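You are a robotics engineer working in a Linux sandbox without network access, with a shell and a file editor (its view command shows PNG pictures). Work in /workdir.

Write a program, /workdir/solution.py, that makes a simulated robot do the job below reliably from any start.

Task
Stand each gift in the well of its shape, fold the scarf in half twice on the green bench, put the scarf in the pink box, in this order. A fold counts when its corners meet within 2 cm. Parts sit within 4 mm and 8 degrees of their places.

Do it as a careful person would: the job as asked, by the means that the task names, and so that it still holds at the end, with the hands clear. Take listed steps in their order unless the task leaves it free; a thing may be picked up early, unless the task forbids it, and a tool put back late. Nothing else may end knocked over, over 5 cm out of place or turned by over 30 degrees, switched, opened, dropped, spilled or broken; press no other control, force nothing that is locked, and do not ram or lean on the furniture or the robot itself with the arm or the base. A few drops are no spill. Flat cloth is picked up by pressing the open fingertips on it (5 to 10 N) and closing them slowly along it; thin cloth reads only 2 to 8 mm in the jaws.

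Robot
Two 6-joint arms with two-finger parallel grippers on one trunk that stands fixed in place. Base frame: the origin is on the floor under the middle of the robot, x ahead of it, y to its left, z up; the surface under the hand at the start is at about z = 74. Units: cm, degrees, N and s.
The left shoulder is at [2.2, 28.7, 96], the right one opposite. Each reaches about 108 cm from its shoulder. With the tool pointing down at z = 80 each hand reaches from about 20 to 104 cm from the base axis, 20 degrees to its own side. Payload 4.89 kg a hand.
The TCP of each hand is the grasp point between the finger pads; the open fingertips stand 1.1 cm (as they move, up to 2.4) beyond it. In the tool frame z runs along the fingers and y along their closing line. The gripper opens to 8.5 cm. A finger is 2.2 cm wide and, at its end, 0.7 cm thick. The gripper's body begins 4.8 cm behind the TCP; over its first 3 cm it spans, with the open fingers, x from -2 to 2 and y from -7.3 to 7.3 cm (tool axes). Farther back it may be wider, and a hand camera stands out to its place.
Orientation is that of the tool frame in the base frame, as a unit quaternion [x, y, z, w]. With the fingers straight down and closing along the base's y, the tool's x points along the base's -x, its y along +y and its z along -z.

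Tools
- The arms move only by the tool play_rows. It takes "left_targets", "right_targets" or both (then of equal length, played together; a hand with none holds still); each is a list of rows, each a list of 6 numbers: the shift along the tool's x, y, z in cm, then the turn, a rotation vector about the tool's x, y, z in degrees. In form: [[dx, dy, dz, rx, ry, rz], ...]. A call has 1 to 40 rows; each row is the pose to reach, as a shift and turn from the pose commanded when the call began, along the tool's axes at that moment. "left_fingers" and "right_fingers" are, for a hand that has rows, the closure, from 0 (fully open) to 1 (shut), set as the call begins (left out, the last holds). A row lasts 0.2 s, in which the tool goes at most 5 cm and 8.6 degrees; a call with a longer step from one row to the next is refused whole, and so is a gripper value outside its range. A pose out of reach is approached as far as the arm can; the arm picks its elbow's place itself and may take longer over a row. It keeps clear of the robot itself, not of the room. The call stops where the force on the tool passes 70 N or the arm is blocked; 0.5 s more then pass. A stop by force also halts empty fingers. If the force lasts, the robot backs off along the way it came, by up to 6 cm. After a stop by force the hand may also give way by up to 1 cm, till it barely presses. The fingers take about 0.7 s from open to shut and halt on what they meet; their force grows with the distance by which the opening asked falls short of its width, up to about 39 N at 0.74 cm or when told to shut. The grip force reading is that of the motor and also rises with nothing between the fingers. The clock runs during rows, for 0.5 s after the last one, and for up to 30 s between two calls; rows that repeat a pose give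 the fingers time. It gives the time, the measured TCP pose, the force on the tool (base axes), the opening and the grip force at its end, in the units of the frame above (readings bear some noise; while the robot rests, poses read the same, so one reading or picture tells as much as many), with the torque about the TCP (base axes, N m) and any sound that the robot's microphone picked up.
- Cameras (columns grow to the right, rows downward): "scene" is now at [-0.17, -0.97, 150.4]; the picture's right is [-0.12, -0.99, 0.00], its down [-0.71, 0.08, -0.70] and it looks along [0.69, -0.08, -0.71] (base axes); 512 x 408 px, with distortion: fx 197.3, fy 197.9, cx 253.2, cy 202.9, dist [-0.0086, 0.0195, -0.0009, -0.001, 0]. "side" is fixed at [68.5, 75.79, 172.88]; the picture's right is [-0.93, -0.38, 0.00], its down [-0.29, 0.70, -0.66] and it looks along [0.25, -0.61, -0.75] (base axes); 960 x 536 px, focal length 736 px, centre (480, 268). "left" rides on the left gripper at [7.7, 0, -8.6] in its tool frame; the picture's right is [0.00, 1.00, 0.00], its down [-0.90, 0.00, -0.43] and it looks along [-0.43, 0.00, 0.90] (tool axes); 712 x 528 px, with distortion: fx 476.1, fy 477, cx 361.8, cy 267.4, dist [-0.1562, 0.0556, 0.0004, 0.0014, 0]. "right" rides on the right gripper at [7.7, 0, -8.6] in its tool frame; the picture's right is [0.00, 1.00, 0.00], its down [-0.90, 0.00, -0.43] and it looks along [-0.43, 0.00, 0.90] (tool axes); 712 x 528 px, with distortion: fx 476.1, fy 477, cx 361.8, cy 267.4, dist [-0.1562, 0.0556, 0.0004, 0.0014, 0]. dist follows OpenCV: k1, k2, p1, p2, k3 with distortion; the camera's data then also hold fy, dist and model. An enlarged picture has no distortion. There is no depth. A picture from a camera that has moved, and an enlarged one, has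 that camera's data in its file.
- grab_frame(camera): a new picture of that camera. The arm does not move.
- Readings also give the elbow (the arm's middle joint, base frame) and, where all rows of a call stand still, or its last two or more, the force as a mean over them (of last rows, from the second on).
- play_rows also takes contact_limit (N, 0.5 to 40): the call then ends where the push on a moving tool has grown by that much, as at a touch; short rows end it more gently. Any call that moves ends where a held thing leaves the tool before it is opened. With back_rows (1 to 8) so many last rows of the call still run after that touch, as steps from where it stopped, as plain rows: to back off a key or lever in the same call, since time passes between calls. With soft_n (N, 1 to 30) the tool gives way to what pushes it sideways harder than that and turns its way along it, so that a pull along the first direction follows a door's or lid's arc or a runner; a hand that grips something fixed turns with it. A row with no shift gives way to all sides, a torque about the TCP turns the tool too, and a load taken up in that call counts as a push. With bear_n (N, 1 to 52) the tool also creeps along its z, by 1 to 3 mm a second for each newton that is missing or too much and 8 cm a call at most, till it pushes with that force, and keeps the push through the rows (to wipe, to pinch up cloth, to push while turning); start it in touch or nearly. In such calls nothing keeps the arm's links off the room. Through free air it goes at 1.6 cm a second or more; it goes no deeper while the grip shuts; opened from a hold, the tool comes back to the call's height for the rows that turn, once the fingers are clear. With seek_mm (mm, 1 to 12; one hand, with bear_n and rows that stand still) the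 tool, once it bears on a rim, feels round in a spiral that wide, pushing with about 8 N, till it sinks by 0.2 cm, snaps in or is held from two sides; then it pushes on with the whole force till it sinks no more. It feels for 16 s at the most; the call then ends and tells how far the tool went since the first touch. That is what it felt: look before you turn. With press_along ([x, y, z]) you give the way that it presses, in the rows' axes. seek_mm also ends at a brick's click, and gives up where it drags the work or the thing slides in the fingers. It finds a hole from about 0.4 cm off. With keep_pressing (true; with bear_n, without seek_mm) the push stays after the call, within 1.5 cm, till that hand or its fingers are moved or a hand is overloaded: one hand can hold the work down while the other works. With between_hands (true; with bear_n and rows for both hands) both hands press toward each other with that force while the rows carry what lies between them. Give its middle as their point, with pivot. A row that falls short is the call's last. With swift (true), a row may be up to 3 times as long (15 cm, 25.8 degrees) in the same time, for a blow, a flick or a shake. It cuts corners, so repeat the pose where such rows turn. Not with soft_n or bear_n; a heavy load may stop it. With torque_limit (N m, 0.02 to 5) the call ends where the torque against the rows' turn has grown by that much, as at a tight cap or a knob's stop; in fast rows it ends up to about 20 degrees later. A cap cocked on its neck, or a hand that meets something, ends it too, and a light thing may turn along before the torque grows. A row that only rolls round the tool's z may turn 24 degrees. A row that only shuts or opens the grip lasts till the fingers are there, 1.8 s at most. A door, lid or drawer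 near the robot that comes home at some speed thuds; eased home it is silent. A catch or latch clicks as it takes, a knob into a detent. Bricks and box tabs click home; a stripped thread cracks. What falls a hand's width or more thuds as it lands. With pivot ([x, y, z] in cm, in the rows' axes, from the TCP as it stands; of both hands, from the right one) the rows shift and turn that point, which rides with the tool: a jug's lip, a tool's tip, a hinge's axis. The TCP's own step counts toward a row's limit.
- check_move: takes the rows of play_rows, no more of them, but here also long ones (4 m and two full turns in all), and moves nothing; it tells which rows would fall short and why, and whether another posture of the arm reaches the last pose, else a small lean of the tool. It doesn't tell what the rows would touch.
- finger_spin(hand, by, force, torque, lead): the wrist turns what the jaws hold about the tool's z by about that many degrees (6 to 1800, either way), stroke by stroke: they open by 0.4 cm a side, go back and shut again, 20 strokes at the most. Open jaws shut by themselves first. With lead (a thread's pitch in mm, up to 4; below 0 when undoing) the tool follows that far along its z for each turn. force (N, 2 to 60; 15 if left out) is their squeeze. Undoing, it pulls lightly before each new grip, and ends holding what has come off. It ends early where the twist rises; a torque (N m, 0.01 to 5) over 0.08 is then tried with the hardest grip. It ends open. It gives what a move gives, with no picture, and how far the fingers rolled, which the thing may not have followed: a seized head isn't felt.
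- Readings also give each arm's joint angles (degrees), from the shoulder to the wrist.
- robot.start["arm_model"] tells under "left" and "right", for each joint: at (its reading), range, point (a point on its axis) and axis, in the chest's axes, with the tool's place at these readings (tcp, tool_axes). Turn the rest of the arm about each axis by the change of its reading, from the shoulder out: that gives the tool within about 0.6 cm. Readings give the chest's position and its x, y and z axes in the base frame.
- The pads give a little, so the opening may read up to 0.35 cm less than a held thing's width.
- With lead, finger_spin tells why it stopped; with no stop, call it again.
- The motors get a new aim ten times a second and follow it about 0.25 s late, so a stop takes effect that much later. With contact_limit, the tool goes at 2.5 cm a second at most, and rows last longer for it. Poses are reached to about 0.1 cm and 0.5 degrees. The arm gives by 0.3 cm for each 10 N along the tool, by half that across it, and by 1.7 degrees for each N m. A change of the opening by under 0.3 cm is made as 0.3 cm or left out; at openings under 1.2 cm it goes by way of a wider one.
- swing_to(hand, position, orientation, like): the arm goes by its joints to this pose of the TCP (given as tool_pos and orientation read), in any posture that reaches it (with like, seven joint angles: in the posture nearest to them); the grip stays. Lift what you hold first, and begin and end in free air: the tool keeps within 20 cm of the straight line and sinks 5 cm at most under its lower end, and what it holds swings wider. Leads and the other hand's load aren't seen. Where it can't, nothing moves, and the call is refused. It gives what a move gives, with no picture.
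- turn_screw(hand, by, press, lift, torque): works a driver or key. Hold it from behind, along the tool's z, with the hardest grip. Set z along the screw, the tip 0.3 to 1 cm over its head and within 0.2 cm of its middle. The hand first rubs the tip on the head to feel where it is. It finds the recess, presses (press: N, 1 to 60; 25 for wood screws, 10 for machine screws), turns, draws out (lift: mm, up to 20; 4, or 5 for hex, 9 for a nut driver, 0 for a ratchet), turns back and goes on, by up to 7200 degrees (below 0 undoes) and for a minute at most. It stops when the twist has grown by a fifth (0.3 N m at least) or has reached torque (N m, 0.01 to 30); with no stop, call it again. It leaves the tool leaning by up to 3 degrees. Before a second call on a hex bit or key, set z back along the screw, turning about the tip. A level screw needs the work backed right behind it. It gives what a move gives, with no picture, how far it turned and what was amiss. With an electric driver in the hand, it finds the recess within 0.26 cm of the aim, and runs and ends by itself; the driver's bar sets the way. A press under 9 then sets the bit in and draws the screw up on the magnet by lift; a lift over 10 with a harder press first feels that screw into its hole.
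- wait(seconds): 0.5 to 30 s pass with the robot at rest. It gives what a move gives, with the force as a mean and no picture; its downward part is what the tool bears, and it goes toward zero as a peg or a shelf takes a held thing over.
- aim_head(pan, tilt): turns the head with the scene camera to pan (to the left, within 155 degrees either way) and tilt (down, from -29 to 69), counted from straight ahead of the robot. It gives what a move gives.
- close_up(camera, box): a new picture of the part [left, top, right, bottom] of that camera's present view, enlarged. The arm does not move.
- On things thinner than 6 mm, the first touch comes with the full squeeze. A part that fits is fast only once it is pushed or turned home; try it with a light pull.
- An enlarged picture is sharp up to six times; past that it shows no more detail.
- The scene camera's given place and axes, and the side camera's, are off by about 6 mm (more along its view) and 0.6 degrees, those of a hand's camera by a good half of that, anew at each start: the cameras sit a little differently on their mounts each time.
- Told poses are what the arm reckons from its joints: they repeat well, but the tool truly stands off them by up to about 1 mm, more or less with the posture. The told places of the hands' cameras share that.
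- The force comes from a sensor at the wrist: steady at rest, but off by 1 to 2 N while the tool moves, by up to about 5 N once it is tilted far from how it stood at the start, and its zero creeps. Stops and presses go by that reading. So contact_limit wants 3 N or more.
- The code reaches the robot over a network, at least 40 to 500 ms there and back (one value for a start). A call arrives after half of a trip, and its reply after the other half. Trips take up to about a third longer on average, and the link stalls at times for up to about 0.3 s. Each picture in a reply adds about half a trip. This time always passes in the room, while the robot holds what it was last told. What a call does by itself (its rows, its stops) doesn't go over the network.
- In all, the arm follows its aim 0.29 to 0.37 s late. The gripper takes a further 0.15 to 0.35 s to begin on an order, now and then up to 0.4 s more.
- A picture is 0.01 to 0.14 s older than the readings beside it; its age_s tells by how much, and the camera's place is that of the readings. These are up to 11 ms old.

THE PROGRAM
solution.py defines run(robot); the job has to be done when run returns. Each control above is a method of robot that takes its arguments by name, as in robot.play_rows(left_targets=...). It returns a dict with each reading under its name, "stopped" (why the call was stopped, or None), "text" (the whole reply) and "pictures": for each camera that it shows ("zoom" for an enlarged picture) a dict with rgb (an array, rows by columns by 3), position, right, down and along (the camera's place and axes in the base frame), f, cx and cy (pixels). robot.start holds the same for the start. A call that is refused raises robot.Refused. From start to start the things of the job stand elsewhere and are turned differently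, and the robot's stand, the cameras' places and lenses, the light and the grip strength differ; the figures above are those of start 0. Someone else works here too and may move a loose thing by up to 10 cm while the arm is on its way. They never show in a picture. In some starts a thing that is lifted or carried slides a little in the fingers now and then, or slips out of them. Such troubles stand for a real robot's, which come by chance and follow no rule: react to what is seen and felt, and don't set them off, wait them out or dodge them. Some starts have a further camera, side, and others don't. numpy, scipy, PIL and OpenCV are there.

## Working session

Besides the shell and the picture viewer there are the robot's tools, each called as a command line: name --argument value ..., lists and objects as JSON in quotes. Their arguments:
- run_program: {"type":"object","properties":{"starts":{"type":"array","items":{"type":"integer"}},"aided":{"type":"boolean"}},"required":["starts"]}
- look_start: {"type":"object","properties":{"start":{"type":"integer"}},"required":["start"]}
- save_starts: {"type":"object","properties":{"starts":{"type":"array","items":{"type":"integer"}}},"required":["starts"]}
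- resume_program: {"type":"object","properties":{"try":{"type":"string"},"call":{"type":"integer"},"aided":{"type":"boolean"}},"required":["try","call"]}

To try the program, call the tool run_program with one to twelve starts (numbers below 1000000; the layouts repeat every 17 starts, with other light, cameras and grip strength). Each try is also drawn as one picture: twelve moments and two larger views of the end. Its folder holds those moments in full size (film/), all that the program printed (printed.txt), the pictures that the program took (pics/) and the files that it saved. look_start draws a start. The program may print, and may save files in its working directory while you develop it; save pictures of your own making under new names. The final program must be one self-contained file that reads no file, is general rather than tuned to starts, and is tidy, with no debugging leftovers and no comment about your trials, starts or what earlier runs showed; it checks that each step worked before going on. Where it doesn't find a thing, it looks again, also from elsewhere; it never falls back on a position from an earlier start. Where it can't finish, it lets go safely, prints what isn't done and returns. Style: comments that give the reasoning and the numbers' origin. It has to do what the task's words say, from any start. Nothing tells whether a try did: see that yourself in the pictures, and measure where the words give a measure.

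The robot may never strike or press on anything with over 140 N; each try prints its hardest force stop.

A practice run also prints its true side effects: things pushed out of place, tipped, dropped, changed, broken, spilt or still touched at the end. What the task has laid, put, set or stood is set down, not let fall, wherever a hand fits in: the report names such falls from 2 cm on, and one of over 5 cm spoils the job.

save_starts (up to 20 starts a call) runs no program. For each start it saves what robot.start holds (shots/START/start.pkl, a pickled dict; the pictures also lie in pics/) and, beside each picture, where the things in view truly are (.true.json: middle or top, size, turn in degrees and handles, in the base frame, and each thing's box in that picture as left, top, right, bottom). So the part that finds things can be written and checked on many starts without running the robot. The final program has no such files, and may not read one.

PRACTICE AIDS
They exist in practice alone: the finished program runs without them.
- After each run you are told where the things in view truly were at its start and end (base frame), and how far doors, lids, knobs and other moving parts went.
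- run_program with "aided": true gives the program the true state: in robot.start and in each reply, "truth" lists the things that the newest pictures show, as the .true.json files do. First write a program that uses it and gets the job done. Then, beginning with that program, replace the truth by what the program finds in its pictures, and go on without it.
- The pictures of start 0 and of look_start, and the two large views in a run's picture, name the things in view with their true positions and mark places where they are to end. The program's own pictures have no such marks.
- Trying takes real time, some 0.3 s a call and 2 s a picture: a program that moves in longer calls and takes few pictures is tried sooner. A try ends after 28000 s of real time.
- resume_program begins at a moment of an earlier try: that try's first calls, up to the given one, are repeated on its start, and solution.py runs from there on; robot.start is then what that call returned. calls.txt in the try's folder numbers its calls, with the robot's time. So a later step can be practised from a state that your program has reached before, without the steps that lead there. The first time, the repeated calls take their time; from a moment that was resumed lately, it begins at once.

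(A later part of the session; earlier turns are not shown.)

run_program --starts '[2042,2044,1773,1735,3015,3012,3020,3018,3010,3019,2047,3009]' --aided true

```text
start 2042: the program ran to its end; ended at 252 s after 148 calls; force stops 0; side effects: none; picture: runs/081_start2042/film.png
truly, at the start (base frame, cm): ring box middle [65.0, -48.8, 75.5], turned -170.0 degrees; scent bottle middle [80.0, -67.4, 76.2], turned -59.0 degrees; pill box middle [66.0, -25.0, 75.2], turned -168.0 degrees; lipstick case middle [61.2, -33.4, 77.2], turned 146.0 degrees; scarf ring middle [66.1, -18.8, 75.2], turned -141.0 degrees; brooch box middle [64.8, -70.1, 75.4], turned -99.0 degrees; locket box middle [67.5, -59.5, 75.3], turned 179.0 degrees; scarf middle [82.0, 6.3, 74.1], its own corners [[61.7, 21.1, 74.0], [66.6, -13.7, 74.0], [102.3, -8.7, 74.0], [97.3, 26.4, 74.0]], 100% lying open; green bench top [92.7, -32.5, 74.0], turned -90.0 degrees; pink box top [84.0, -32.5, 74.4], turned -90.0 degrees
truly, at the end (base frame, cm): ring box middle [65.0, -48.8, 75.5], turned -170.0 degrees; scent bottle middle [80.0, -67.4, 76.2], turned -59.0 degrees; pill box middle [66.0, -25.0, 75.2], turned -168.0 degrees; lipstick case middle [61.2, -33.4, 77.2], turned 146.0 degrees; scarf ring middle [66.1, -18.8, 75.2], turned -141.0 degrees; brooch box middle [64.8, -70.1, 75.4], turned -99.0 degrees; locket box middle [67.5, -59.5, 75.3], turned 179.0 degrees; scarf middle [83.7, -32.6, 74.8], its own corners [[92.0, -41.3, 74.4], [91.6, -41.2, 74.5], [91.0, -41.8, 74.6], [91.8, -41.6, 74.4]], 26% lying open; green bench top [92.7, -32.5, 74.0], turned -90.0 degrees; pink box top [84.0, -32.5, 74.4], turned -90.0 degrees; pink box middle [84.0,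 -38.5, 75.5], turned -90.0 degrees; folded teal t-shirt middle [78.6, 48.0, 79.2], turned -91.0 degrees; folded teal t-shirt middle [79.3, 47.4, 77.1], turned -89.0 degrees; folded teal t-shirt middle [79.2, 47.7, 75.0], turned -89.0 degrees

start 2044: the program ran to its end; ended at 302 s after 155 calls; force stops 0; side effects: none; picture: runs/081_start2044/film.png
truly, at the start (base frame, cm): ring box middle [65.6, -23.2, 75.5], turned 67.0 degrees; scent bottle middle [67.1, -36.7, 76.2], turned 130.0 degrees; pill box middle [64.3, -13.7, 75.2], turned -26.0 degrees; lipstick case middle [60.9, -54.0, 77.2], turned 68.0 degrees; scarf ring middle [67.7, -56.6, 75.2], turned -68.0 degrees; brooch box middle [62.6, -47.4, 75.4], turned 69.0 degrees; locket box middle [66.2, -30.0, 75.3], turned -21.0 degrees; scarf middle [84.4, 13.3, 74.1], its own corners [[65.1, 29.4, 74.0], [67.8, -5.7, 74.0], [103.7, -3.0, 74.0], [101.0, 32.4, 74.0]], 100% lying open; green bench top [92.8, -22.5, 74.0], turned -90.0 degrees; pink box top [84.0, -22.5, 74.4], turned -90.0 degrees; pink box middle [84.0, -28.5, 75.5], turned -90.0 degrees
truly, at the end (base frame, cm): ring box middle [65.6, -23.2, 75.5], turned 67.0 degrees; scent bottle middle [67.1, -36.7, 76.2], turned 130.0 degrees; pill box middle [64.3, -13.7, 75.2], turned -26.0 degrees; lipstick case middle [60.9, -54.0, 77.2], turned 68.0 degrees; scarf ring middle [67.7, -56.6, 75.2], turned -68.0 degrees; brooch box middle [62.6, -47.4, 75.4], turned 69.0 degrees; locket box middle [66.2, -30.0, 75.3], turned -21.0 degrees; scarf middle [83.9, -22.8, 74.8], its own corners [[92.3, -31.3, 74.5], [91.6, -31.1, 74.5], [91.4, -31.5, 74.6], [92.3, -31.8, 74.4]], 25% lying open; green bench top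 [92.8, -22.5, 74.0], turned -90.0 degrees; pink box top [84.0, -22.5, 74.4], turned -90.0 degrees; pink box middle [84.0, -28.5, 75.5], turned -90.0 degrees; folded teal t-shirt middle [78.6, 58.0, 79.2], turned -91.0 degrees; folded teal t-shirt middle [79.3, 57.4, 77.1], turned -89.0 degrees; folded teal t-shirt middle [79.2, 57.7, 75.0], turned -89.0 degrees

start 1773: the program ran to its end; ended at 292 s after 148 calls; force stops 0; side effects: none; picture: runs/081_start1773/film.png
truly, at the start (base frame, cm): ring box middle [66.8, -6.8, 75.5], turned -90.0 degrees; scent bottle middle [64.0, 1.1, 76.2], turned 151.0 degrees; pill box middle [63.1, -13.2, 75.2], turned -101.0 degrees; lipstick case middle [73.5, -41.6, 77.2], turned -36.0 degrees; scarf ring middle [59.8, -5.3, 75.2], turned 21.0 degrees; brooch box middle [63.8, -32.4, 75.4], turned 65.0 degrees; locket box middle [66.8, -24.5, 75.3], turned -112.0 degrees; scarf middle [77.8, 24.3, 74.1], its own corners [[57.8, 39.4, 74.0], [62.1, 4.5, 74.0], [97.8, 8.9, 74.0], [93.5, 44.1, 74.0]], 100% lying open; green bench top [92.7, -12.5, 74.0], turned -90.0 degrees; pink box top [84.0, -12.5, 74.4], turned -90.0 degrees; pink box middle [84.0, -18.5, 75.5], turned -90.0 degrees
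truly, at the end (base frame, cm): ring box middle [66.8, -6.8, 75.5], turned -90.0 degrees; scent bottle middle [64.0, 1.1, 76.2], turned 151.0 degrees; pill box middle [63.1, -13.2, 75.2], turned -101.0 degrees; lipstick case middle [73.5, -41.6, 77.2], turned -36.0 degrees; scarf ring middle [59.8, -5.3, 75.2], turned 21.0 degrees; brooch box middle [63.8, -32.4, 75.4], turned 65.0 degrees; locket box middle [66.8, -24.5, 75.3], turned -112.0 degrees; scarf middle [83.6, -13.4, 75.0], its own corners [[91.2, -22.0, 74.5], [91.9, -21.3, 74.6], [90.1, -22.1, 74.5], [91.6, -22.3, 74.4]], 24% lying open; green bench top [92.7, -12.5, 74.0], turned -90.0 degrees; pink box top [84.0, -12.5, 74.4], turned -90.0 degrees; pink box middle [84.0, -18.5, 75.5], turned -90.0 degrees; folded teal t-shirt middle [78.6, 67.9, 79.2], turned -91.0 degrees; folded teal t-shirt middle [79.4, 67.3, 77.1], turned -89.0 degrees

start 1735: the program ran to its end; ended at 233 s after 154 calls; force stops 0; side effects: none; picture: runs/081_start1735/film.png
truly, at the start (base frame, cm): ring box middle [62.0, -3.7, 75.5], turned 144.0 degrees; scent bottle middle [60.1, -14.9, 76.2], turned -123.0 degrees; pill box middle [65.7, -15.8, 75.2], turned 114.0 degrees; lipstick case middle [64.2, -24.0, 77.2], turned 21.0 degrees; scarf ring middle [66.7, -38.5, 75.2], turned -24.0 degrees; brooch box middle [78.7, -48.4, 75.4], turned -71.0 degrees; locket box middle [63.7, -32.2, 75.3], turned -20.0 degrees; scarf middle [78.0, 26.6, 74.1], its own corners [[57.7, 41.4, 74.0], [62.6, 6.6, 74.0], [98.3, 11.5, 74.0], [93.3, 46.6, 74.0]], 100% lying open; green bench top [92.7, -12.5, 74.0], turned -90.0 degrees; pink box top [84.0, -12.5, 74.4], turned -90.0 degrees
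truly, at the end (base frame, cm): ring box middle [62.0, -3.7, 75.5], turned 144.0 degrees; scent bottle middle [60.1, -14.9, 76.2], turned -123.0 degrees; pill box middle [65.7, -15.8, 75.2], turned 114.0 degrees; lipstick case middle [64.2, -24.0, 77.2], turned 21.0 degrees; scarf ring middle [66.7, -38.5, 75.2], turned -24.0 degrees; brooch box middle [78.7, -48.4, 75.4], turned -71.0 degrees; locket box middle [63.7, -32.2, 75.3], turned -20.0 degrees; scarf middle [83.8, -12.6, 74.9], its own corners [[92.2, -20.8, 74.5], [91.4, -20.7, 74.5], [91.6, -21.6, 74.5], [91.6, -21.8, 74.4]], 25% lying open; green bench top [92.7, -12.5, 74.0], turned -90.0 degrees; pink box top [84.0, -12.5, 74.4], turned -90.0 degrees; pink box middle [84.0, -18.5, 75.5], turned -90.0 degrees; folded teal t-shirt middle [78.6, 67.9, 79.2], turned -91.0 degrees; folded teal t-shirt middle [79.4, 67.3, 77.1], turned -89.0 degrees

start 3015: the program ran to its end; ended at 176 s after 129 calls; force stops 0; side effects: gs pill box on the floor; picture: runs/081_start3015/film.png
truly, at the start (base frame, cm): ring box middle [65.3, -10.7, 75.5], turned 174.0 degrees; scent bottle middle [70.2, -31.9, 76.2], turned -101.0 degrees; pill box middle [67.3, 0.8, 75.2], turned -22.0 degrees; lipstick case middle [85.9, -52.0, 77.2], turned -56.0 degrees; scarf ring middle [71.1, -17.8, 75.2], turned -174.0 degrees; brooch box middle [69.2, -24.6, 75.4], turned -159.0 degrees; locket box middle [71.6, -12.8, 75.3], turned 158.0 degrees; scarf middle [90.9, 19.1, 74.1], its own corners [[72.3, 35.9, 74.0], [73.5, 0.8, 74.0], [109.5, 2.0, 74.0], [108.3, 37.4, 74.0]], 100% lying open; green bench top [97.7, -17.5, 74.0], turned -90.0 degrees; pink box top [89.0, -17.5, 74.4], turned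 -90.0 degrees; pink box middle [89.0, -23.5, 75.5], turned -90.0 degrees
truly, at the end (base frame, cm): ring box middle [65.3, -10.7, 75.5], turned 174.0 degrees; scent bottle middle [70.2, -31.9, 76.2], turned -101.0 degrees; pill box middle [88.2, 0.1, 1.2], turned -154.0 degrees; lipstick case middle [85.9, -52.0, 77.2], turned -56.0 degrees; scarf ring middle [71.1, -17.8, 75.2], turned -174.0 degrees; brooch box middle [69.2, -24.6, 75.4], turned -159.0 degrees; locket box middle [71.6, -12.8, 75.3], turned 158.0 degrees; scarf middle [74.2, 16.5, 73.9], its own corners [[60.1, 33.8, 71.8], [60.8, 1.5, 73.1], [90.9, -2.0, 74.0], [91.7, 34.0, 74.0]], 85% lying open; green bench top [97.7, -17.5, 74.0], turned -90.0 degrees; pink box top [89.0, -17.5, 74.4], turned -90.0 degrees; folded teal t-shirt middle [83.6, 62.9, 79.2], turned -91.0 degrees

start 3012: the program ran to its end; ended at 255 s after 157 calls; force stops 0; side effects: none; picture: runs/081_start3012/film.png
truly, at the start (base frame, cm): ring box middle [68.6, -27.8, 75.5], turned -161.0 degrees; scent bottle middle [68.8, -18.6, 76.2], turned 99.0 degrees; pill box middle [66.8, -12.3, 75.2], turned 74.0 degrees; lipstick case middle [89.1, -63.2, 77.2], turned -77.0 degrees; scarf ring middle [81.7, -55.8, 75.2], turned 116.0 degrees; brooch box middle [76.6, -67.1, 75.4], turned 72.0 degrees; locket box middle [67.1, -51.1, 75.3], turned -157.0 degrees; scarf middle [91.5, 10.9, 74.1], its own corners [[71.7, 26.4, 74.0], [75.4, -8.6, 74.0], [111.3, -4.8, 74.0], [107.5, 30.4, 74.0]], 100% lying open; green bench top [97.8, -27.5, 74.0], turned -90.0 degrees; pink box top [89.0, -27.5, 74.4], turned -90.0 degrees
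truly, at the end (base frame, cm): ring box middle [68.6, -27.8, 75.5], turned -161.0 degrees; scent bottle middle [68.8, -18.6, 76.2], turned 99.0 degrees; pill box middle [66.8, -12.3, 75.2], turned 74.0 degrees; lipstick case middle [89.1, -63.2, 77.2], turned -77.0 degrees; scarf ring middle [81.7, -55.8, 75.2], turned 116.0 degrees; brooch box middle [76.6, -67.1, 75.4], turned 72.0 degrees; locket box middle [67.1, -51.1, 75.3], turned -157.0 degrees; scarf middle [88.4, -27.6, 74.9], its own corners [[96.8, -35.7, 74.5], [95.8, -36.3, 74.5], [95.6, -36.8, 74.5], [96.4, -36.7, 74.4]], 25% lying open; green bench top [97.8, -27.5, 74.0], turned -90.0 degrees; pink box top [89.0, -27.5, 74.4], turned -90.0 degrees; pink box middle [89.0, -33.5, 75.5], turned -90.0 degrees; folded teal t-shirt middle [83.6, 53.0, 79.2], turned -91.0 degrees; folded teal t-shirt middle [84.3, 52.4, 77.1], turned -89.0 degrees; folded teal t-shirt middle [84.2, 52.7, 75.0], turned -89.0 degrees

start 3020: the program ran to its end; ended at 258 s after 155 calls; force stops 0; side effects: none; picture: runs/081_start3020/film.png
truly, at the start (base frame, cm): ring box middle [68.0, -0.1, 75.5], turned 142.0 degrees; scent bottle middle [61.1, -19.2, 76.2], turned -167.0 degrees; pill box middle [61.9, 0.2, 75.2], turned 5.0 degrees; lipstick case middle [65.5, -32.1, 77.2], turned 15.0 degrees; scarf ring middle [63.2, -12.4, 75.2], turned 40.0 degrees; brooch box middle [63.7, -26.6, 75.4], turned 39.0 degrees; locket box middle [69.8, -51.5, 75.3], turned -26.0 degrees; scarf middle [80.5, 26.1, 74.1], its own corners [[61.0, 41.8, 74.0], [64.2, 6.8, 74.0], [100.0, 10.1, 74.0], [96.8, 45.4, 74.0]], 100% lying open; green bench top [92.7, -12.5, 74.0], turned -90.0 degrees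; pink box top [84.0, -12.5, 74.4], turned -90.0 degrees; pink box middle [84.0, -18.5, 75.5], turned -90.0 degrees
truly, at the end (base frame, cm): ring box middle [68.0, -0.1, 75.5], turned 142.0 degrees; scent bottle middle [61.1, -19.2, 76.2], turned -167.0 degrees; pill box middle [61.9, 0.2, 75.2], turned 5.0 degrees; lipstick case middle [65.5, -32.1, 77.2], turned 15.0 degrees; scarf ring middle [63.2, -12.4, 75.2], turned 40.0 degrees; brooch box middle [63.7, -26.6, 75.4], turned 39.0 degrees; locket box middle [69.8, -51.5, 75.3], turned -26.0 degrees; scarf middle [83.7, -12.3, 74.9], its own corners [[91.4, -20.9, 74.5], [91.9, -20.7, 74.4], [91.2, -21.6, 74.6], [91.3, -21.4, 74.4]], 25% lying open; green bench top [92.7, -12.5, 74.0], turned -90.0 degrees; pink box top [84.0, -12.5, 74.4], turned -90.0 degrees; pink box middle [84.0, -18.5, 75.5], turned -90.0 degrees; folded teal t-shirt middle [78.6, 67.9, 79.2], turned -91.0 degrees; folded teal t-shirt middle [79.4, 67.3, 77.1], turned -89.0 degrees

start 3018: the program ran to its end; ended at 205 s after 129 calls; force stops 0; side effects: none; picture: runs/081_start3018/film.png
truly, at the start (base frame, cm): ring box middle [64.4, -18.1, 75.5], turned 174.0 degrees; scent bottle middle [62.9, -38.3, 76.2], turned -13.0 degrees; pill box middle [60.9, -6.5, 75.2], turned 173.0 degrees; lipstick case middle [61.5, -26.1, 77.2], turned 100.0 degrees; scarf ring middle [65.7, -13.0, 75.2], turned 19.0 degrees; brooch box middle [74.0, -57.5, 75.4], turned -96.0 degrees; locket box middle [67.9, -24.7, 75.3], turned -169.0 degrees; scarf middle [85.7, 11.8, 74.1], its own corners [[65.5, 26.7, 74.0], [70.2, -8.1, 74.0], [105.9, -3.4, 74.0], [101.2, 31.7, 74.0]], 100% lying open; green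 bench top [92.7, -22.5, 74.0], turned -90.0 degrees; pink box top [84.0, -22.5, 74.4], turned -90.0 degrees; pink box middle [84.0, -28.5, 75.5], turned -90.0 degrees
truly, at the end (base frame, cm): ring box middle [64.4, -18.1, 75.5], turned 174.0 degrees; scent bottle middle [62.9, -38.3, 76.2], turned -13.0 degrees; pill box middle [59.5, -6.9, 75.2], turned -161.0 degrees; lipstick case middle [61.5, -26.1, 77.2], turned 100.0 degrees; scarf ring middle [65.7, -13.0, 75.2], turned 19.0 degrees; brooch box middle [74.0, -57.5, 75.4], turned -96.0 degrees; locket box middle [67.9, -24.7, 75.3], turned -169.0 degrees; scarf middle [70.0, 11.0, 73.9], its own corners [[55.2, 29.0, 71.7], [55.9, -3.9, 71.8], [86.7, -7.8, 74.0], [88.1, 28.2, 74.0]], 91% lying open; green bench top [92.7, -22.5, 74.0], turned -90.0 degrees; pink box top [84.0, -22.5, 74.4], turned -90.0 degrees; folded teal t-shirt middle [78.6, 57.9, 79.2], turned -91.0 degrees; folded teal t-shirt middle [79.4, 57.3, 77.1], turned -89.0 degrees; folded teal t-shirt middle [79.2, 57.7, 75.0], turned -89.0 degrees
truly, parts that move: ink pad lid turns from 0 (shut) to 175 (open) degrees: -0 at the start, -0 to -0 on the way, -0 at the end

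start 3010: the program ran to its end; ended at 268 s after 154 calls; force stops 0; side effects: none; picture: runs/081_start3010/film.png
truly, at the start (base frame, cm): ring box middle [62.0, -3.7, 75.5], turned 144.0 degrees; scent bottle middle [60.1, -14.9, 76.2], turned -123.0 degrees; pill box middle [65.7, -15.8, 75.2], turned 114.0 degrees; lipstick case middle [64.2, -24.0, 77.2], turned 21.0 degrees; scarf ring middle [66.7, -38.5, 75.2], turned -24.0 degrees; brooch box middle [78.7, -48.4, 75.4], turned -71.0 degrees; locket box middle [63.7, -32.2, 75.3], turned -20.0 degrees; scarf middle [78.0, 26.6, 74.1], its own corners [[57.7, 41.4, 74.0], [62.6, 6.6, 74.0], [98.3, 11.5, 74.0], [93.3, 46.6, 74.0]], 100% lying open; green bench top [92.7, -12.5, 74.0], turned -90.0 degrees; pink box top [84.0, -12.5, 74.4], turned -90.0 degrees; pink box middle [84.0, -18.5, 75.5], turned -90.0 degrees
truly, at the end (base frame, cm): ring box middle [62.0, -3.7, 75.5], turned 144.0 degrees; scent bottle middle [60.1, -14.9, 76.2], turned -123.0 degrees; pill box middle [65.7, -15.8, 75.2], turned 114.0 degrees; lipstick case middle [64.2, -24.0, 77.2], turned 21.0 degrees; scarf ring middle [66.7, -38.5, 75.2], turned -24.0 degrees; brooch box middle [78.7, -48.4, 75.4], turned -71.0 degrees; locket box middle [63.7, -32.2, 75.3], turned -20.0 degrees; scarf middle [83.8, -12.7, 74.8], its own corners [[92.3, -21.1, 74.5], [91.6, -21.5, 74.5], [91.4, -21.7, 74.5], [91.9, -21.9, 74.4]], 26% lying open; green bench top [92.7, -12.5, 74.0], turned -90.0 degrees; pink box top [84.0, -12.5, 74.4], turned -90.0 degrees; pink box middle [84.0, -18.5, 75.5], turned -90.0 degrees; folded teal t-shirt middle [78.6, 67.9, 79.2], turned -91.0 degrees; folded teal t-shirt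 middle [79.4, 67.3, 77.1], turned -89.0 degrees

start 3019: the program ran to its end; ended at 179 s after 124 calls; force stops 0; side effects: none; picture: runs/081_start3019/film.png
truly, at the start (base frame, cm): ring box middle [61.2, -0.5, 75.5], turned 143.0 degrees; scent bottle middle [61.1, -33.9, 76.2], turned -116.0 degrees; pill box middle [64.8, -16.1, 75.2], turned -84.0 degrees; lipstick case middle [84.1, -49.4, 77.2], turned -84.0 degrees; scarf ring middle [65.1, -22.4, 75.2], turned -97.0 degrees; brooch box middle [73.0, -52.2, 75.4], turned -157.0 degrees; locket box middle [67.2, -31.1, 75.3], turned -58.0 degrees; scarf middle [85.4, 20.4, 74.1], its own corners [[65.2, 35.3, 74.0], [69.9, 0.5, 74.0], [105.6, 5.2, 74.0], [100.9, 40.3, 74.0]], 100% lying open; green bench top [92.7, -17.5, 74.0], turned -90.0 degrees; pink box top [84.0, -17.5, 74.4], turned -90.0 degrees; pink box middle [84.0, -23.5, 75.5], turned -90.0 degrees
truly, at the end (base frame, cm): ring box middle [58.9, -2.1, 75.5], turned 160.0 degrees; scent bottle middle [61.1, -33.9, 76.2], turned -116.0 degrees; pill box middle [64.8, -16.1, 75.2], turned -84.0 degrees; lipstick case middle [84.1, -49.4, 77.2], turned -84.0 degrees; scarf ring middle [65.1, -22.4, 75.2], turned -97.0 degrees; brooch box middle [73.0, -52.2, 75.4], turned -157.0 degrees; locket box middle [67.2, -31.1, 75.3], turned -58.0 degrees; scarf middle [70.5, 16.0, 74.0], its own corners [[55.0, 33.8, 71.5], [55.4, 0.9, 73.5], [87.8, -2.2, 74.0], [88.1, 33.8, 74.0]], 92% lying open; green bench top [92.7, -17.5, 74.0], turned -90.0 degrees; pink box top [84.0, -17.5, 74.4], turned -90.0 degrees; folded teal t-shirt middle [78.6, 62.9, 79.2], turned -91.0 degrees; folded teal t-shirt middle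 [79.4, 62.3, 77.1], turned -89.0 degrees; folded teal t-shirt middle [79.2, 62.7, 75.0], turned -89.0 degrees

start 2047: the program ran to its end; ended at 278 s after 152 calls; force stops 0; side effects: none; picture: runs/081_start2047/film.png
truly, at the start (base frame, cm): ring box middle [60.8, -14.6, 75.5], turned -74.0 degrees; scent bottle middle [64.6, -46.4, 76.2], turned 46.0 degrees; pill box middle [64.0, -3.5, 75.2], turned 1.0 degrees; lipstick case middle [75.7, -52.6, 77.2], turned -64.0 degrees; scarf ring middle [66.5, -15.7, 75.2], turned 20.0 degrees; brooch box middle [81.5, -49.6, 75.4], turned -109.0 degrees; locket box middle [59.4, -30.5, 75.3], turned 130.0 degrees; scarf middle [85.1, 19.9, 74.1], its own corners [[66.5, 36.8, 74.0], [67.7, 1.6, 74.0], [103.7, 2.8, 74.0], [102.4, 38.3, 74.0]], 100% lying open; green bench top [92.8, -17.5, 74.0], turned -90.0 degrees; pink box top [84.0, -17.5, 74.4], turned -90.0 degrees
truly, at the end (base frame, cm): ring box middle [60.8, -14.6, 75.5], turned -74.0 degrees; scent bottle middle [64.6, -46.4, 76.2], turned 46.0 degrees; pill box middle [64.0, -3.5, 75.2], turned 1.0 degrees; lipstick case middle [75.7, -52.6, 77.2], turned -64.0 degrees; scarf ring middle [66.5, -15.7, 75.2], turned 20.0 degrees; brooch box middle [81.5, -49.6, 75.4], turned -109.0 degrees; locket box middle [59.4, -30.5, 75.3], turned 130.0 degrees; scarf middle [83.8, -17.5, 74.8], its own corners [[91.6, -26.5, 74.5], [91.6, -26.2, 74.5], [91.1, -26.8, 74.5], [91.4, -26.9, 74.4]], 25% lying open; green bench top [92.8, -17.5, 74.0], turned -90.0 degrees; pink box top [84.0, -17.5, 74.4], turned -90.0 degrees; pink box middle [84.0, -23.5, 75.5], turned -90.0 degrees; folded teal t-shirt middle [78.6, 63.0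, 79.2], turned -91.0 degrees; folded teal t-shirt middle [79.3, 62.4, 77.1], turned -89.0 degrees; folded teal t-shirt middle [79.2, 62.7, 75.0], turned -89.0 degrees

start 3009: the program ran to its end; ended at 273 s after 166 calls; force stops 0; side effects: none; picture: runs/081_start3009/film.png
truly, at the start (base frame, cm): ring box middle [64.5, -3.8, 75.5], turned -91.0 degrees; scent bottle middle [64.9, -12.4, 76.2], turned -100.0 degrees; pill box middle [63.1, 3.1, 75.2], turned -67.0 degrees; lipstick case middle [59.0, -5.2, 77.2], turned -105.0 degrees; scarf ring middle [64.1, -19.3, 75.2], turned -83.0 degrees; brooch box middle [61.7, -44.4, 75.4], turned 164.0 degrees; locket box middle [78.8, -44.8, 75.3], turned -104.0 degrees; scarf middle [84.3, 24.1, 74.1], its own corners [[65.8, 41.1, 74.0], [66.8, 5.9, 74.0], [102.8, 6.8, 74.0], [101.8, 42.3, 74.0]], 100% lying open; green bench top [92.7, -12.5, 74.0], turned -90.0 degrees; pink box top [84.0, -12.5, 74.4], turned -90.0 degrees; pink box middle [84.0, -18.5, 75.5], turned -90.0 degrees
truly, at the end (base frame, cm): ring box middle [64.5, -3.8, 75.5], turned -91.0 degrees; scent bottle middle [64.9, -12.4, 76.2], turned -100.0 degrees; pill box middle [63.0, 3.1, 75.2], turned -62.0 degrees; lipstick case middle [59.0, -5.2, 77.2], turned -105.0 degrees; scarf ring middle [64.1, -19.3, 75.2], turned -83.0 degrees; brooch box middle [61.7, -44.4, 75.4], turned 164.0 degrees; locket box middle [78.8, -44.8, 75.3], turned -104.0 degrees; scarf middle [84.1, -12.6, 74.9], its own corners [[91.6, -21.3, 74.5], [91.6, -21.1, 74.7], [91.4, -21.9, 75.1], [91.4, -22.1, 74.4]], 24% lying open; green bench top [92.7, -12.5, 74.0], turned -90.0 degrees; pink box top [84.0, -12.5, 74.4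], turned -90.0 degrees; pink box middle [84.0, -18.5, 75.5], turned -90.0 degrees; folded teal t-shirt middle [78.6, 67.9, 79.2], turned -91.0 degrees; folded teal t-shirt middle [79.4, 67.3, 77.1], turned -89.0 degrees
```

```bash
cd /workdir; python3 dev/sum3.py 081
```

```text
1735 f1 [-0.5  0.3][-0.3 -0.3]|turn [ 0.1  0.5][-0.3  0.4]|top [ 0.3  0.6] -5.1|f2 1.1 [[0.8, 0.8], [0.5, 0.6], [0.5, 0.1]]|end 1.2 sl 3 h 3
1773 f1 [-0.4  0.1][-0.3 -0.1]|turn [-1.   0.8][-0.3  0.3]|top [-0.6 -0.2] 2.7|f2 1.9 [[-0.1, 0.0], [0.6, 0.5], [-1.2, 0.0]]|end 2.0 sl 3 h 3
        LIFT moved [[-0.10000000000000142, 0.0], [-0.09999999999999964, 0.10000000000000142], [-0.6000000000000001, 0.5], [0.0, 0.0]]
2042 f1 [-0.3  0. ][-0.3 -0.1]|turn [-0.2  0.3][-0.1  0.3]|top [-0.1  0.3] -0.3|f2 1.1 [[0.5, 0.6], [0.1, 0.2], [-0.3, -0.2]]|end 1.1 sl 3 h 3
2044 f1 [-0.3  0. ][-0.3 -0.2]|turn [-0.2  0.4][-0.2  0.2]|top [-0.2  0.4] 0.0|f2 0.9 [[0.1, 0.5], [-0.3, 0.4], [-0.5, 0.0]]|end 1.0 sl 3 h 3
           STOP call 83 158.8 stopped in row 3 (right hand): the held thing left the tool; the commanded pose is now the measured one
2047 f1 [-0.2  0.1][-0.4 -0.1]|turn [-0.1  0.5][-0.1  0.4]|top [-0.1  0.4] -0.7|f2 0.9 [[0.3, 0.5], [0.6, 0.6], [0.2, 0.0]]|end 0.8 sl 3 h 3
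3009 f1 [-0.5  0.1][-0.6 -0.2]|turn [-0.1  0.7][-0.2  0.6]|top [-0.2  0.6] -0.3|f2 0.9 [[0.1, 0.7], [0.3, 0.8], [0.2, 0.2]]|end 1.1 sl 4 h 3
3010 f1 [-0.2  0.1][-0.4 -0.1]|turn [-0.1  0.1][-0.1  0.4]|top [ 0.   0.5] 0.0|f2 1.0 [[0.5, 0.7], [0.1, 0.0], [-0.1, -0.1]]|end 1.1 sl 3 h 3
3012 f1 [-0.3  0.2][-0.5 -0.1]|turn [ 0.1  0.4][-0.2  0.5]|top [ 0.2  0.7] -3.5|f2 1.4 [[0.6, 1.0], [-0.2, 0.2], [-0.2, -0.2]]|end 1.6 sl 3 h 3
3015  sl 5 h 0
           MOVED pill box [67.3, 0.8, 75.2] [62.5, -0.6, 75.2] 1 call 39 pic 8
           SOUND 40 ['heard: thud']
           MOVED pill box [62.5, -0.6, 75.2] [88.2, 0.1, 1.2] 180 call 46 pic 9
        LIFT moved [[-0.19999999999999996, -0.3999999999999986], [-1.1, -0.2999999999999998], [0.0, 0.0], [-0.29999999999999716, 0.0]]
        LIFT moved [[0.0, -0.7000000000000028], [0.5, -0.2999999999999998], [0.0, 0.0], [-0.5, 0.10000000000000142]]
        TROUBLE the scarf could not be lined up with the bench's edge 128
3018  sl 5 h 0
           MOVED pill box [60.9, -6.5, 75.2] [59.5, -6.9, 75.2] 0 call 41 pic 10
        LIFT moved [[-0.10000000000000009, -0.7000000000000028], [-0.8, -0.20000000000000018], [-0.09999999999999787, 0.0], [-0.5, 0.10000000000000142]]
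        LIFT moved [[0.0, -0.3999999999999986], [0.6000000000000001, -0.09999999999999964], [0.0, 0.0], [-0.3000000000000007, 0.0]]
        TROUBLE the scarf could not be lined up with the bench's edge 128
3019  sl 5 h 0
           MOVED ring box [61.2, -0.5, 75.5] [59.0, -2.0, 75.5] 0 call 38 pic 8
        LIFT moved [[0.0, -1.1000000000000014], [-0.30000000000000004, -0.2999999999999998], [0.0, 0.10000000000000053], [-0.8999999999999986, 0.10000000000000142]]
        LIFT moved [[0.5999999999999996, -0.6000000000000014], [-0.09999999999999987, -0.09999999999999964], [-0.09999999999999787, -0.10000000000000009], [-0.3000000000000007, 0.0]]
        TROUBLE the scarf could not be lined up with the bench's edge 123
3020 f1 [-0.5  0. ][-0.2 -0.2]|turn [-0.2  0.7][-0.3  0.2]|top [-0.1  0.2] -0.6|f2 1.1 [[0.2, 0.4], [1.0, 0.5], [0.5, -0.2]]|end 1.2 sl 3 h 3
```

```bash
cd /workdir && ls src dev && wc -l src/*.py && cat dev/final.sh dev/build.sh
```

```text
dev:
base.py
build.sh
cl.py
counter
data.py
drops.py
e1.py
e10.py
e11.py
e12.py
e13.py
e14.py
e2.py
e3.py
e4.py
e5.py
e6.py
e7.py
e8.py
e9.py
final.sh
final_v1.py
g1.py
g10.py
g11.py
g12.py
g13.py
g14.py
g15.py
g16.py
g17.py
g18.py
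g19.py
g2.py
g20.py
g21.py
g22.py
g23.py
g24.py
g3.py
g4.py
g5.py
g6.py
g7.py
g8.py
g9.py
hook.py
lib.py
m1.py
m2.py
mont.py
q
replay.py
s1.py
s2.py
s3.py
s4.py
s5.py
s6.py
s7.py
s8.py
shear.py
shear2.py
show.sh
src_before_final
stage.py
sum2.py
sum3.py
summ.py
t1.py
t10.py
t2.py
t3.py
t4.py
t5.py
t6.py
t7.py
t8.py
t9.py
v1.py
v2.py

src:
a_core.py
b_box.py
c2_stray.py
c_gifts.py
d_station.py
e_place.py
f_scarf.py
g_run.py
  284 src/a_core.py
   91 src/b_box.py
   75 src/c2_stray.py
  125 src/c_gifts.py
  136 src/d_station.py
  378 src/e_place.py
  333 src/f_scarf.py
   27 src/g_run.py
 1449 total
cd /workdir; cat src/a_core.py src/b_box.py src/c_gifts.py src/c2_stray.py src/d_station.py src/e_place.py src/f_scarf.py src/g_run.py | grep -vE '^\s*(note|peek)\(' > solution.py
python3 -c "import ast;ast.parse(open('solution.py').read())"; grep -nE 'note\(|peek\(|REC|err\(|truth|open\(' solution.py; (python3 -m pyflakes solution.py 2>/dev/null); wc solution.py; md5sum solution.py; date
cd /workdir; cat src/a_core.py src/b_box.py src/c_gifts.py src/c2_stray.py src/d_station.py src/e_place.py src/f_scarf.py src/g_run.py dev/hook.py dev/$1.py > solution.py; python3 -c "import ast;ast.parse(open('solution.py').read())"; date
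```

```bash
cd /workdir && grep -n "bite\|short" src/*.py | head -50
```

```text
src/a_core.py:128:        A pose given twice is a short halt, which keeps the lagging arm from cutting that corner.
src/d_station.py:31:        """A picture with this point in its middle; where the arm is too short, from nearer its shoulder."""
src/e_place.py:151:        self.arms.set_jaws([HAND], width - 1.2)         # 0.74 cm short of its width gives the full grip
src/f_scarf.py:210:            return {hand: self.frame * tips_at([min(x - out, -0.1), y, z], rotation(hand, pitch))      # short of the edge
src/f_scarf.py:245:    def fold(self, piece, grips, spread, bite, toe, short):
src/f_scarf.py:248:        `bite` is how much of them goes into the jaws, `short` how far before the far corners the jaws let go.
src/f_scarf.py:251:            return {hand: (x + bite, y - 1.6 * SIDE[hand]) for hand, (x, y, _) in piece.corners.items()}
src/f_scarf.py:264:        far = Pose([SCARF - bite - np.hypot(*out[:2]) - 0.25, side, 0])         # the last is its sag
src/f_scarf.py:272:        end = (-short, 3.1, -8)
src/f_scarf.py:273:        follow(far, [(-11.6, 11.7, 5), (-7.6, 9, 0), (-5, 6, -5), (-1 - short, 4.2, -8), end, end], 2)
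src/f_scarf.py:285:        piece = self.fold(self.measure(np.array([18.0, 25.0, 0.0])), grips, spread=0.45, bite=1.2, toe=0, short=2.25)
src/f_scarf.py:294:        piece = self.fold(piece, grips, spread=0, bite=1.12, toe=15, short=2.25)
```

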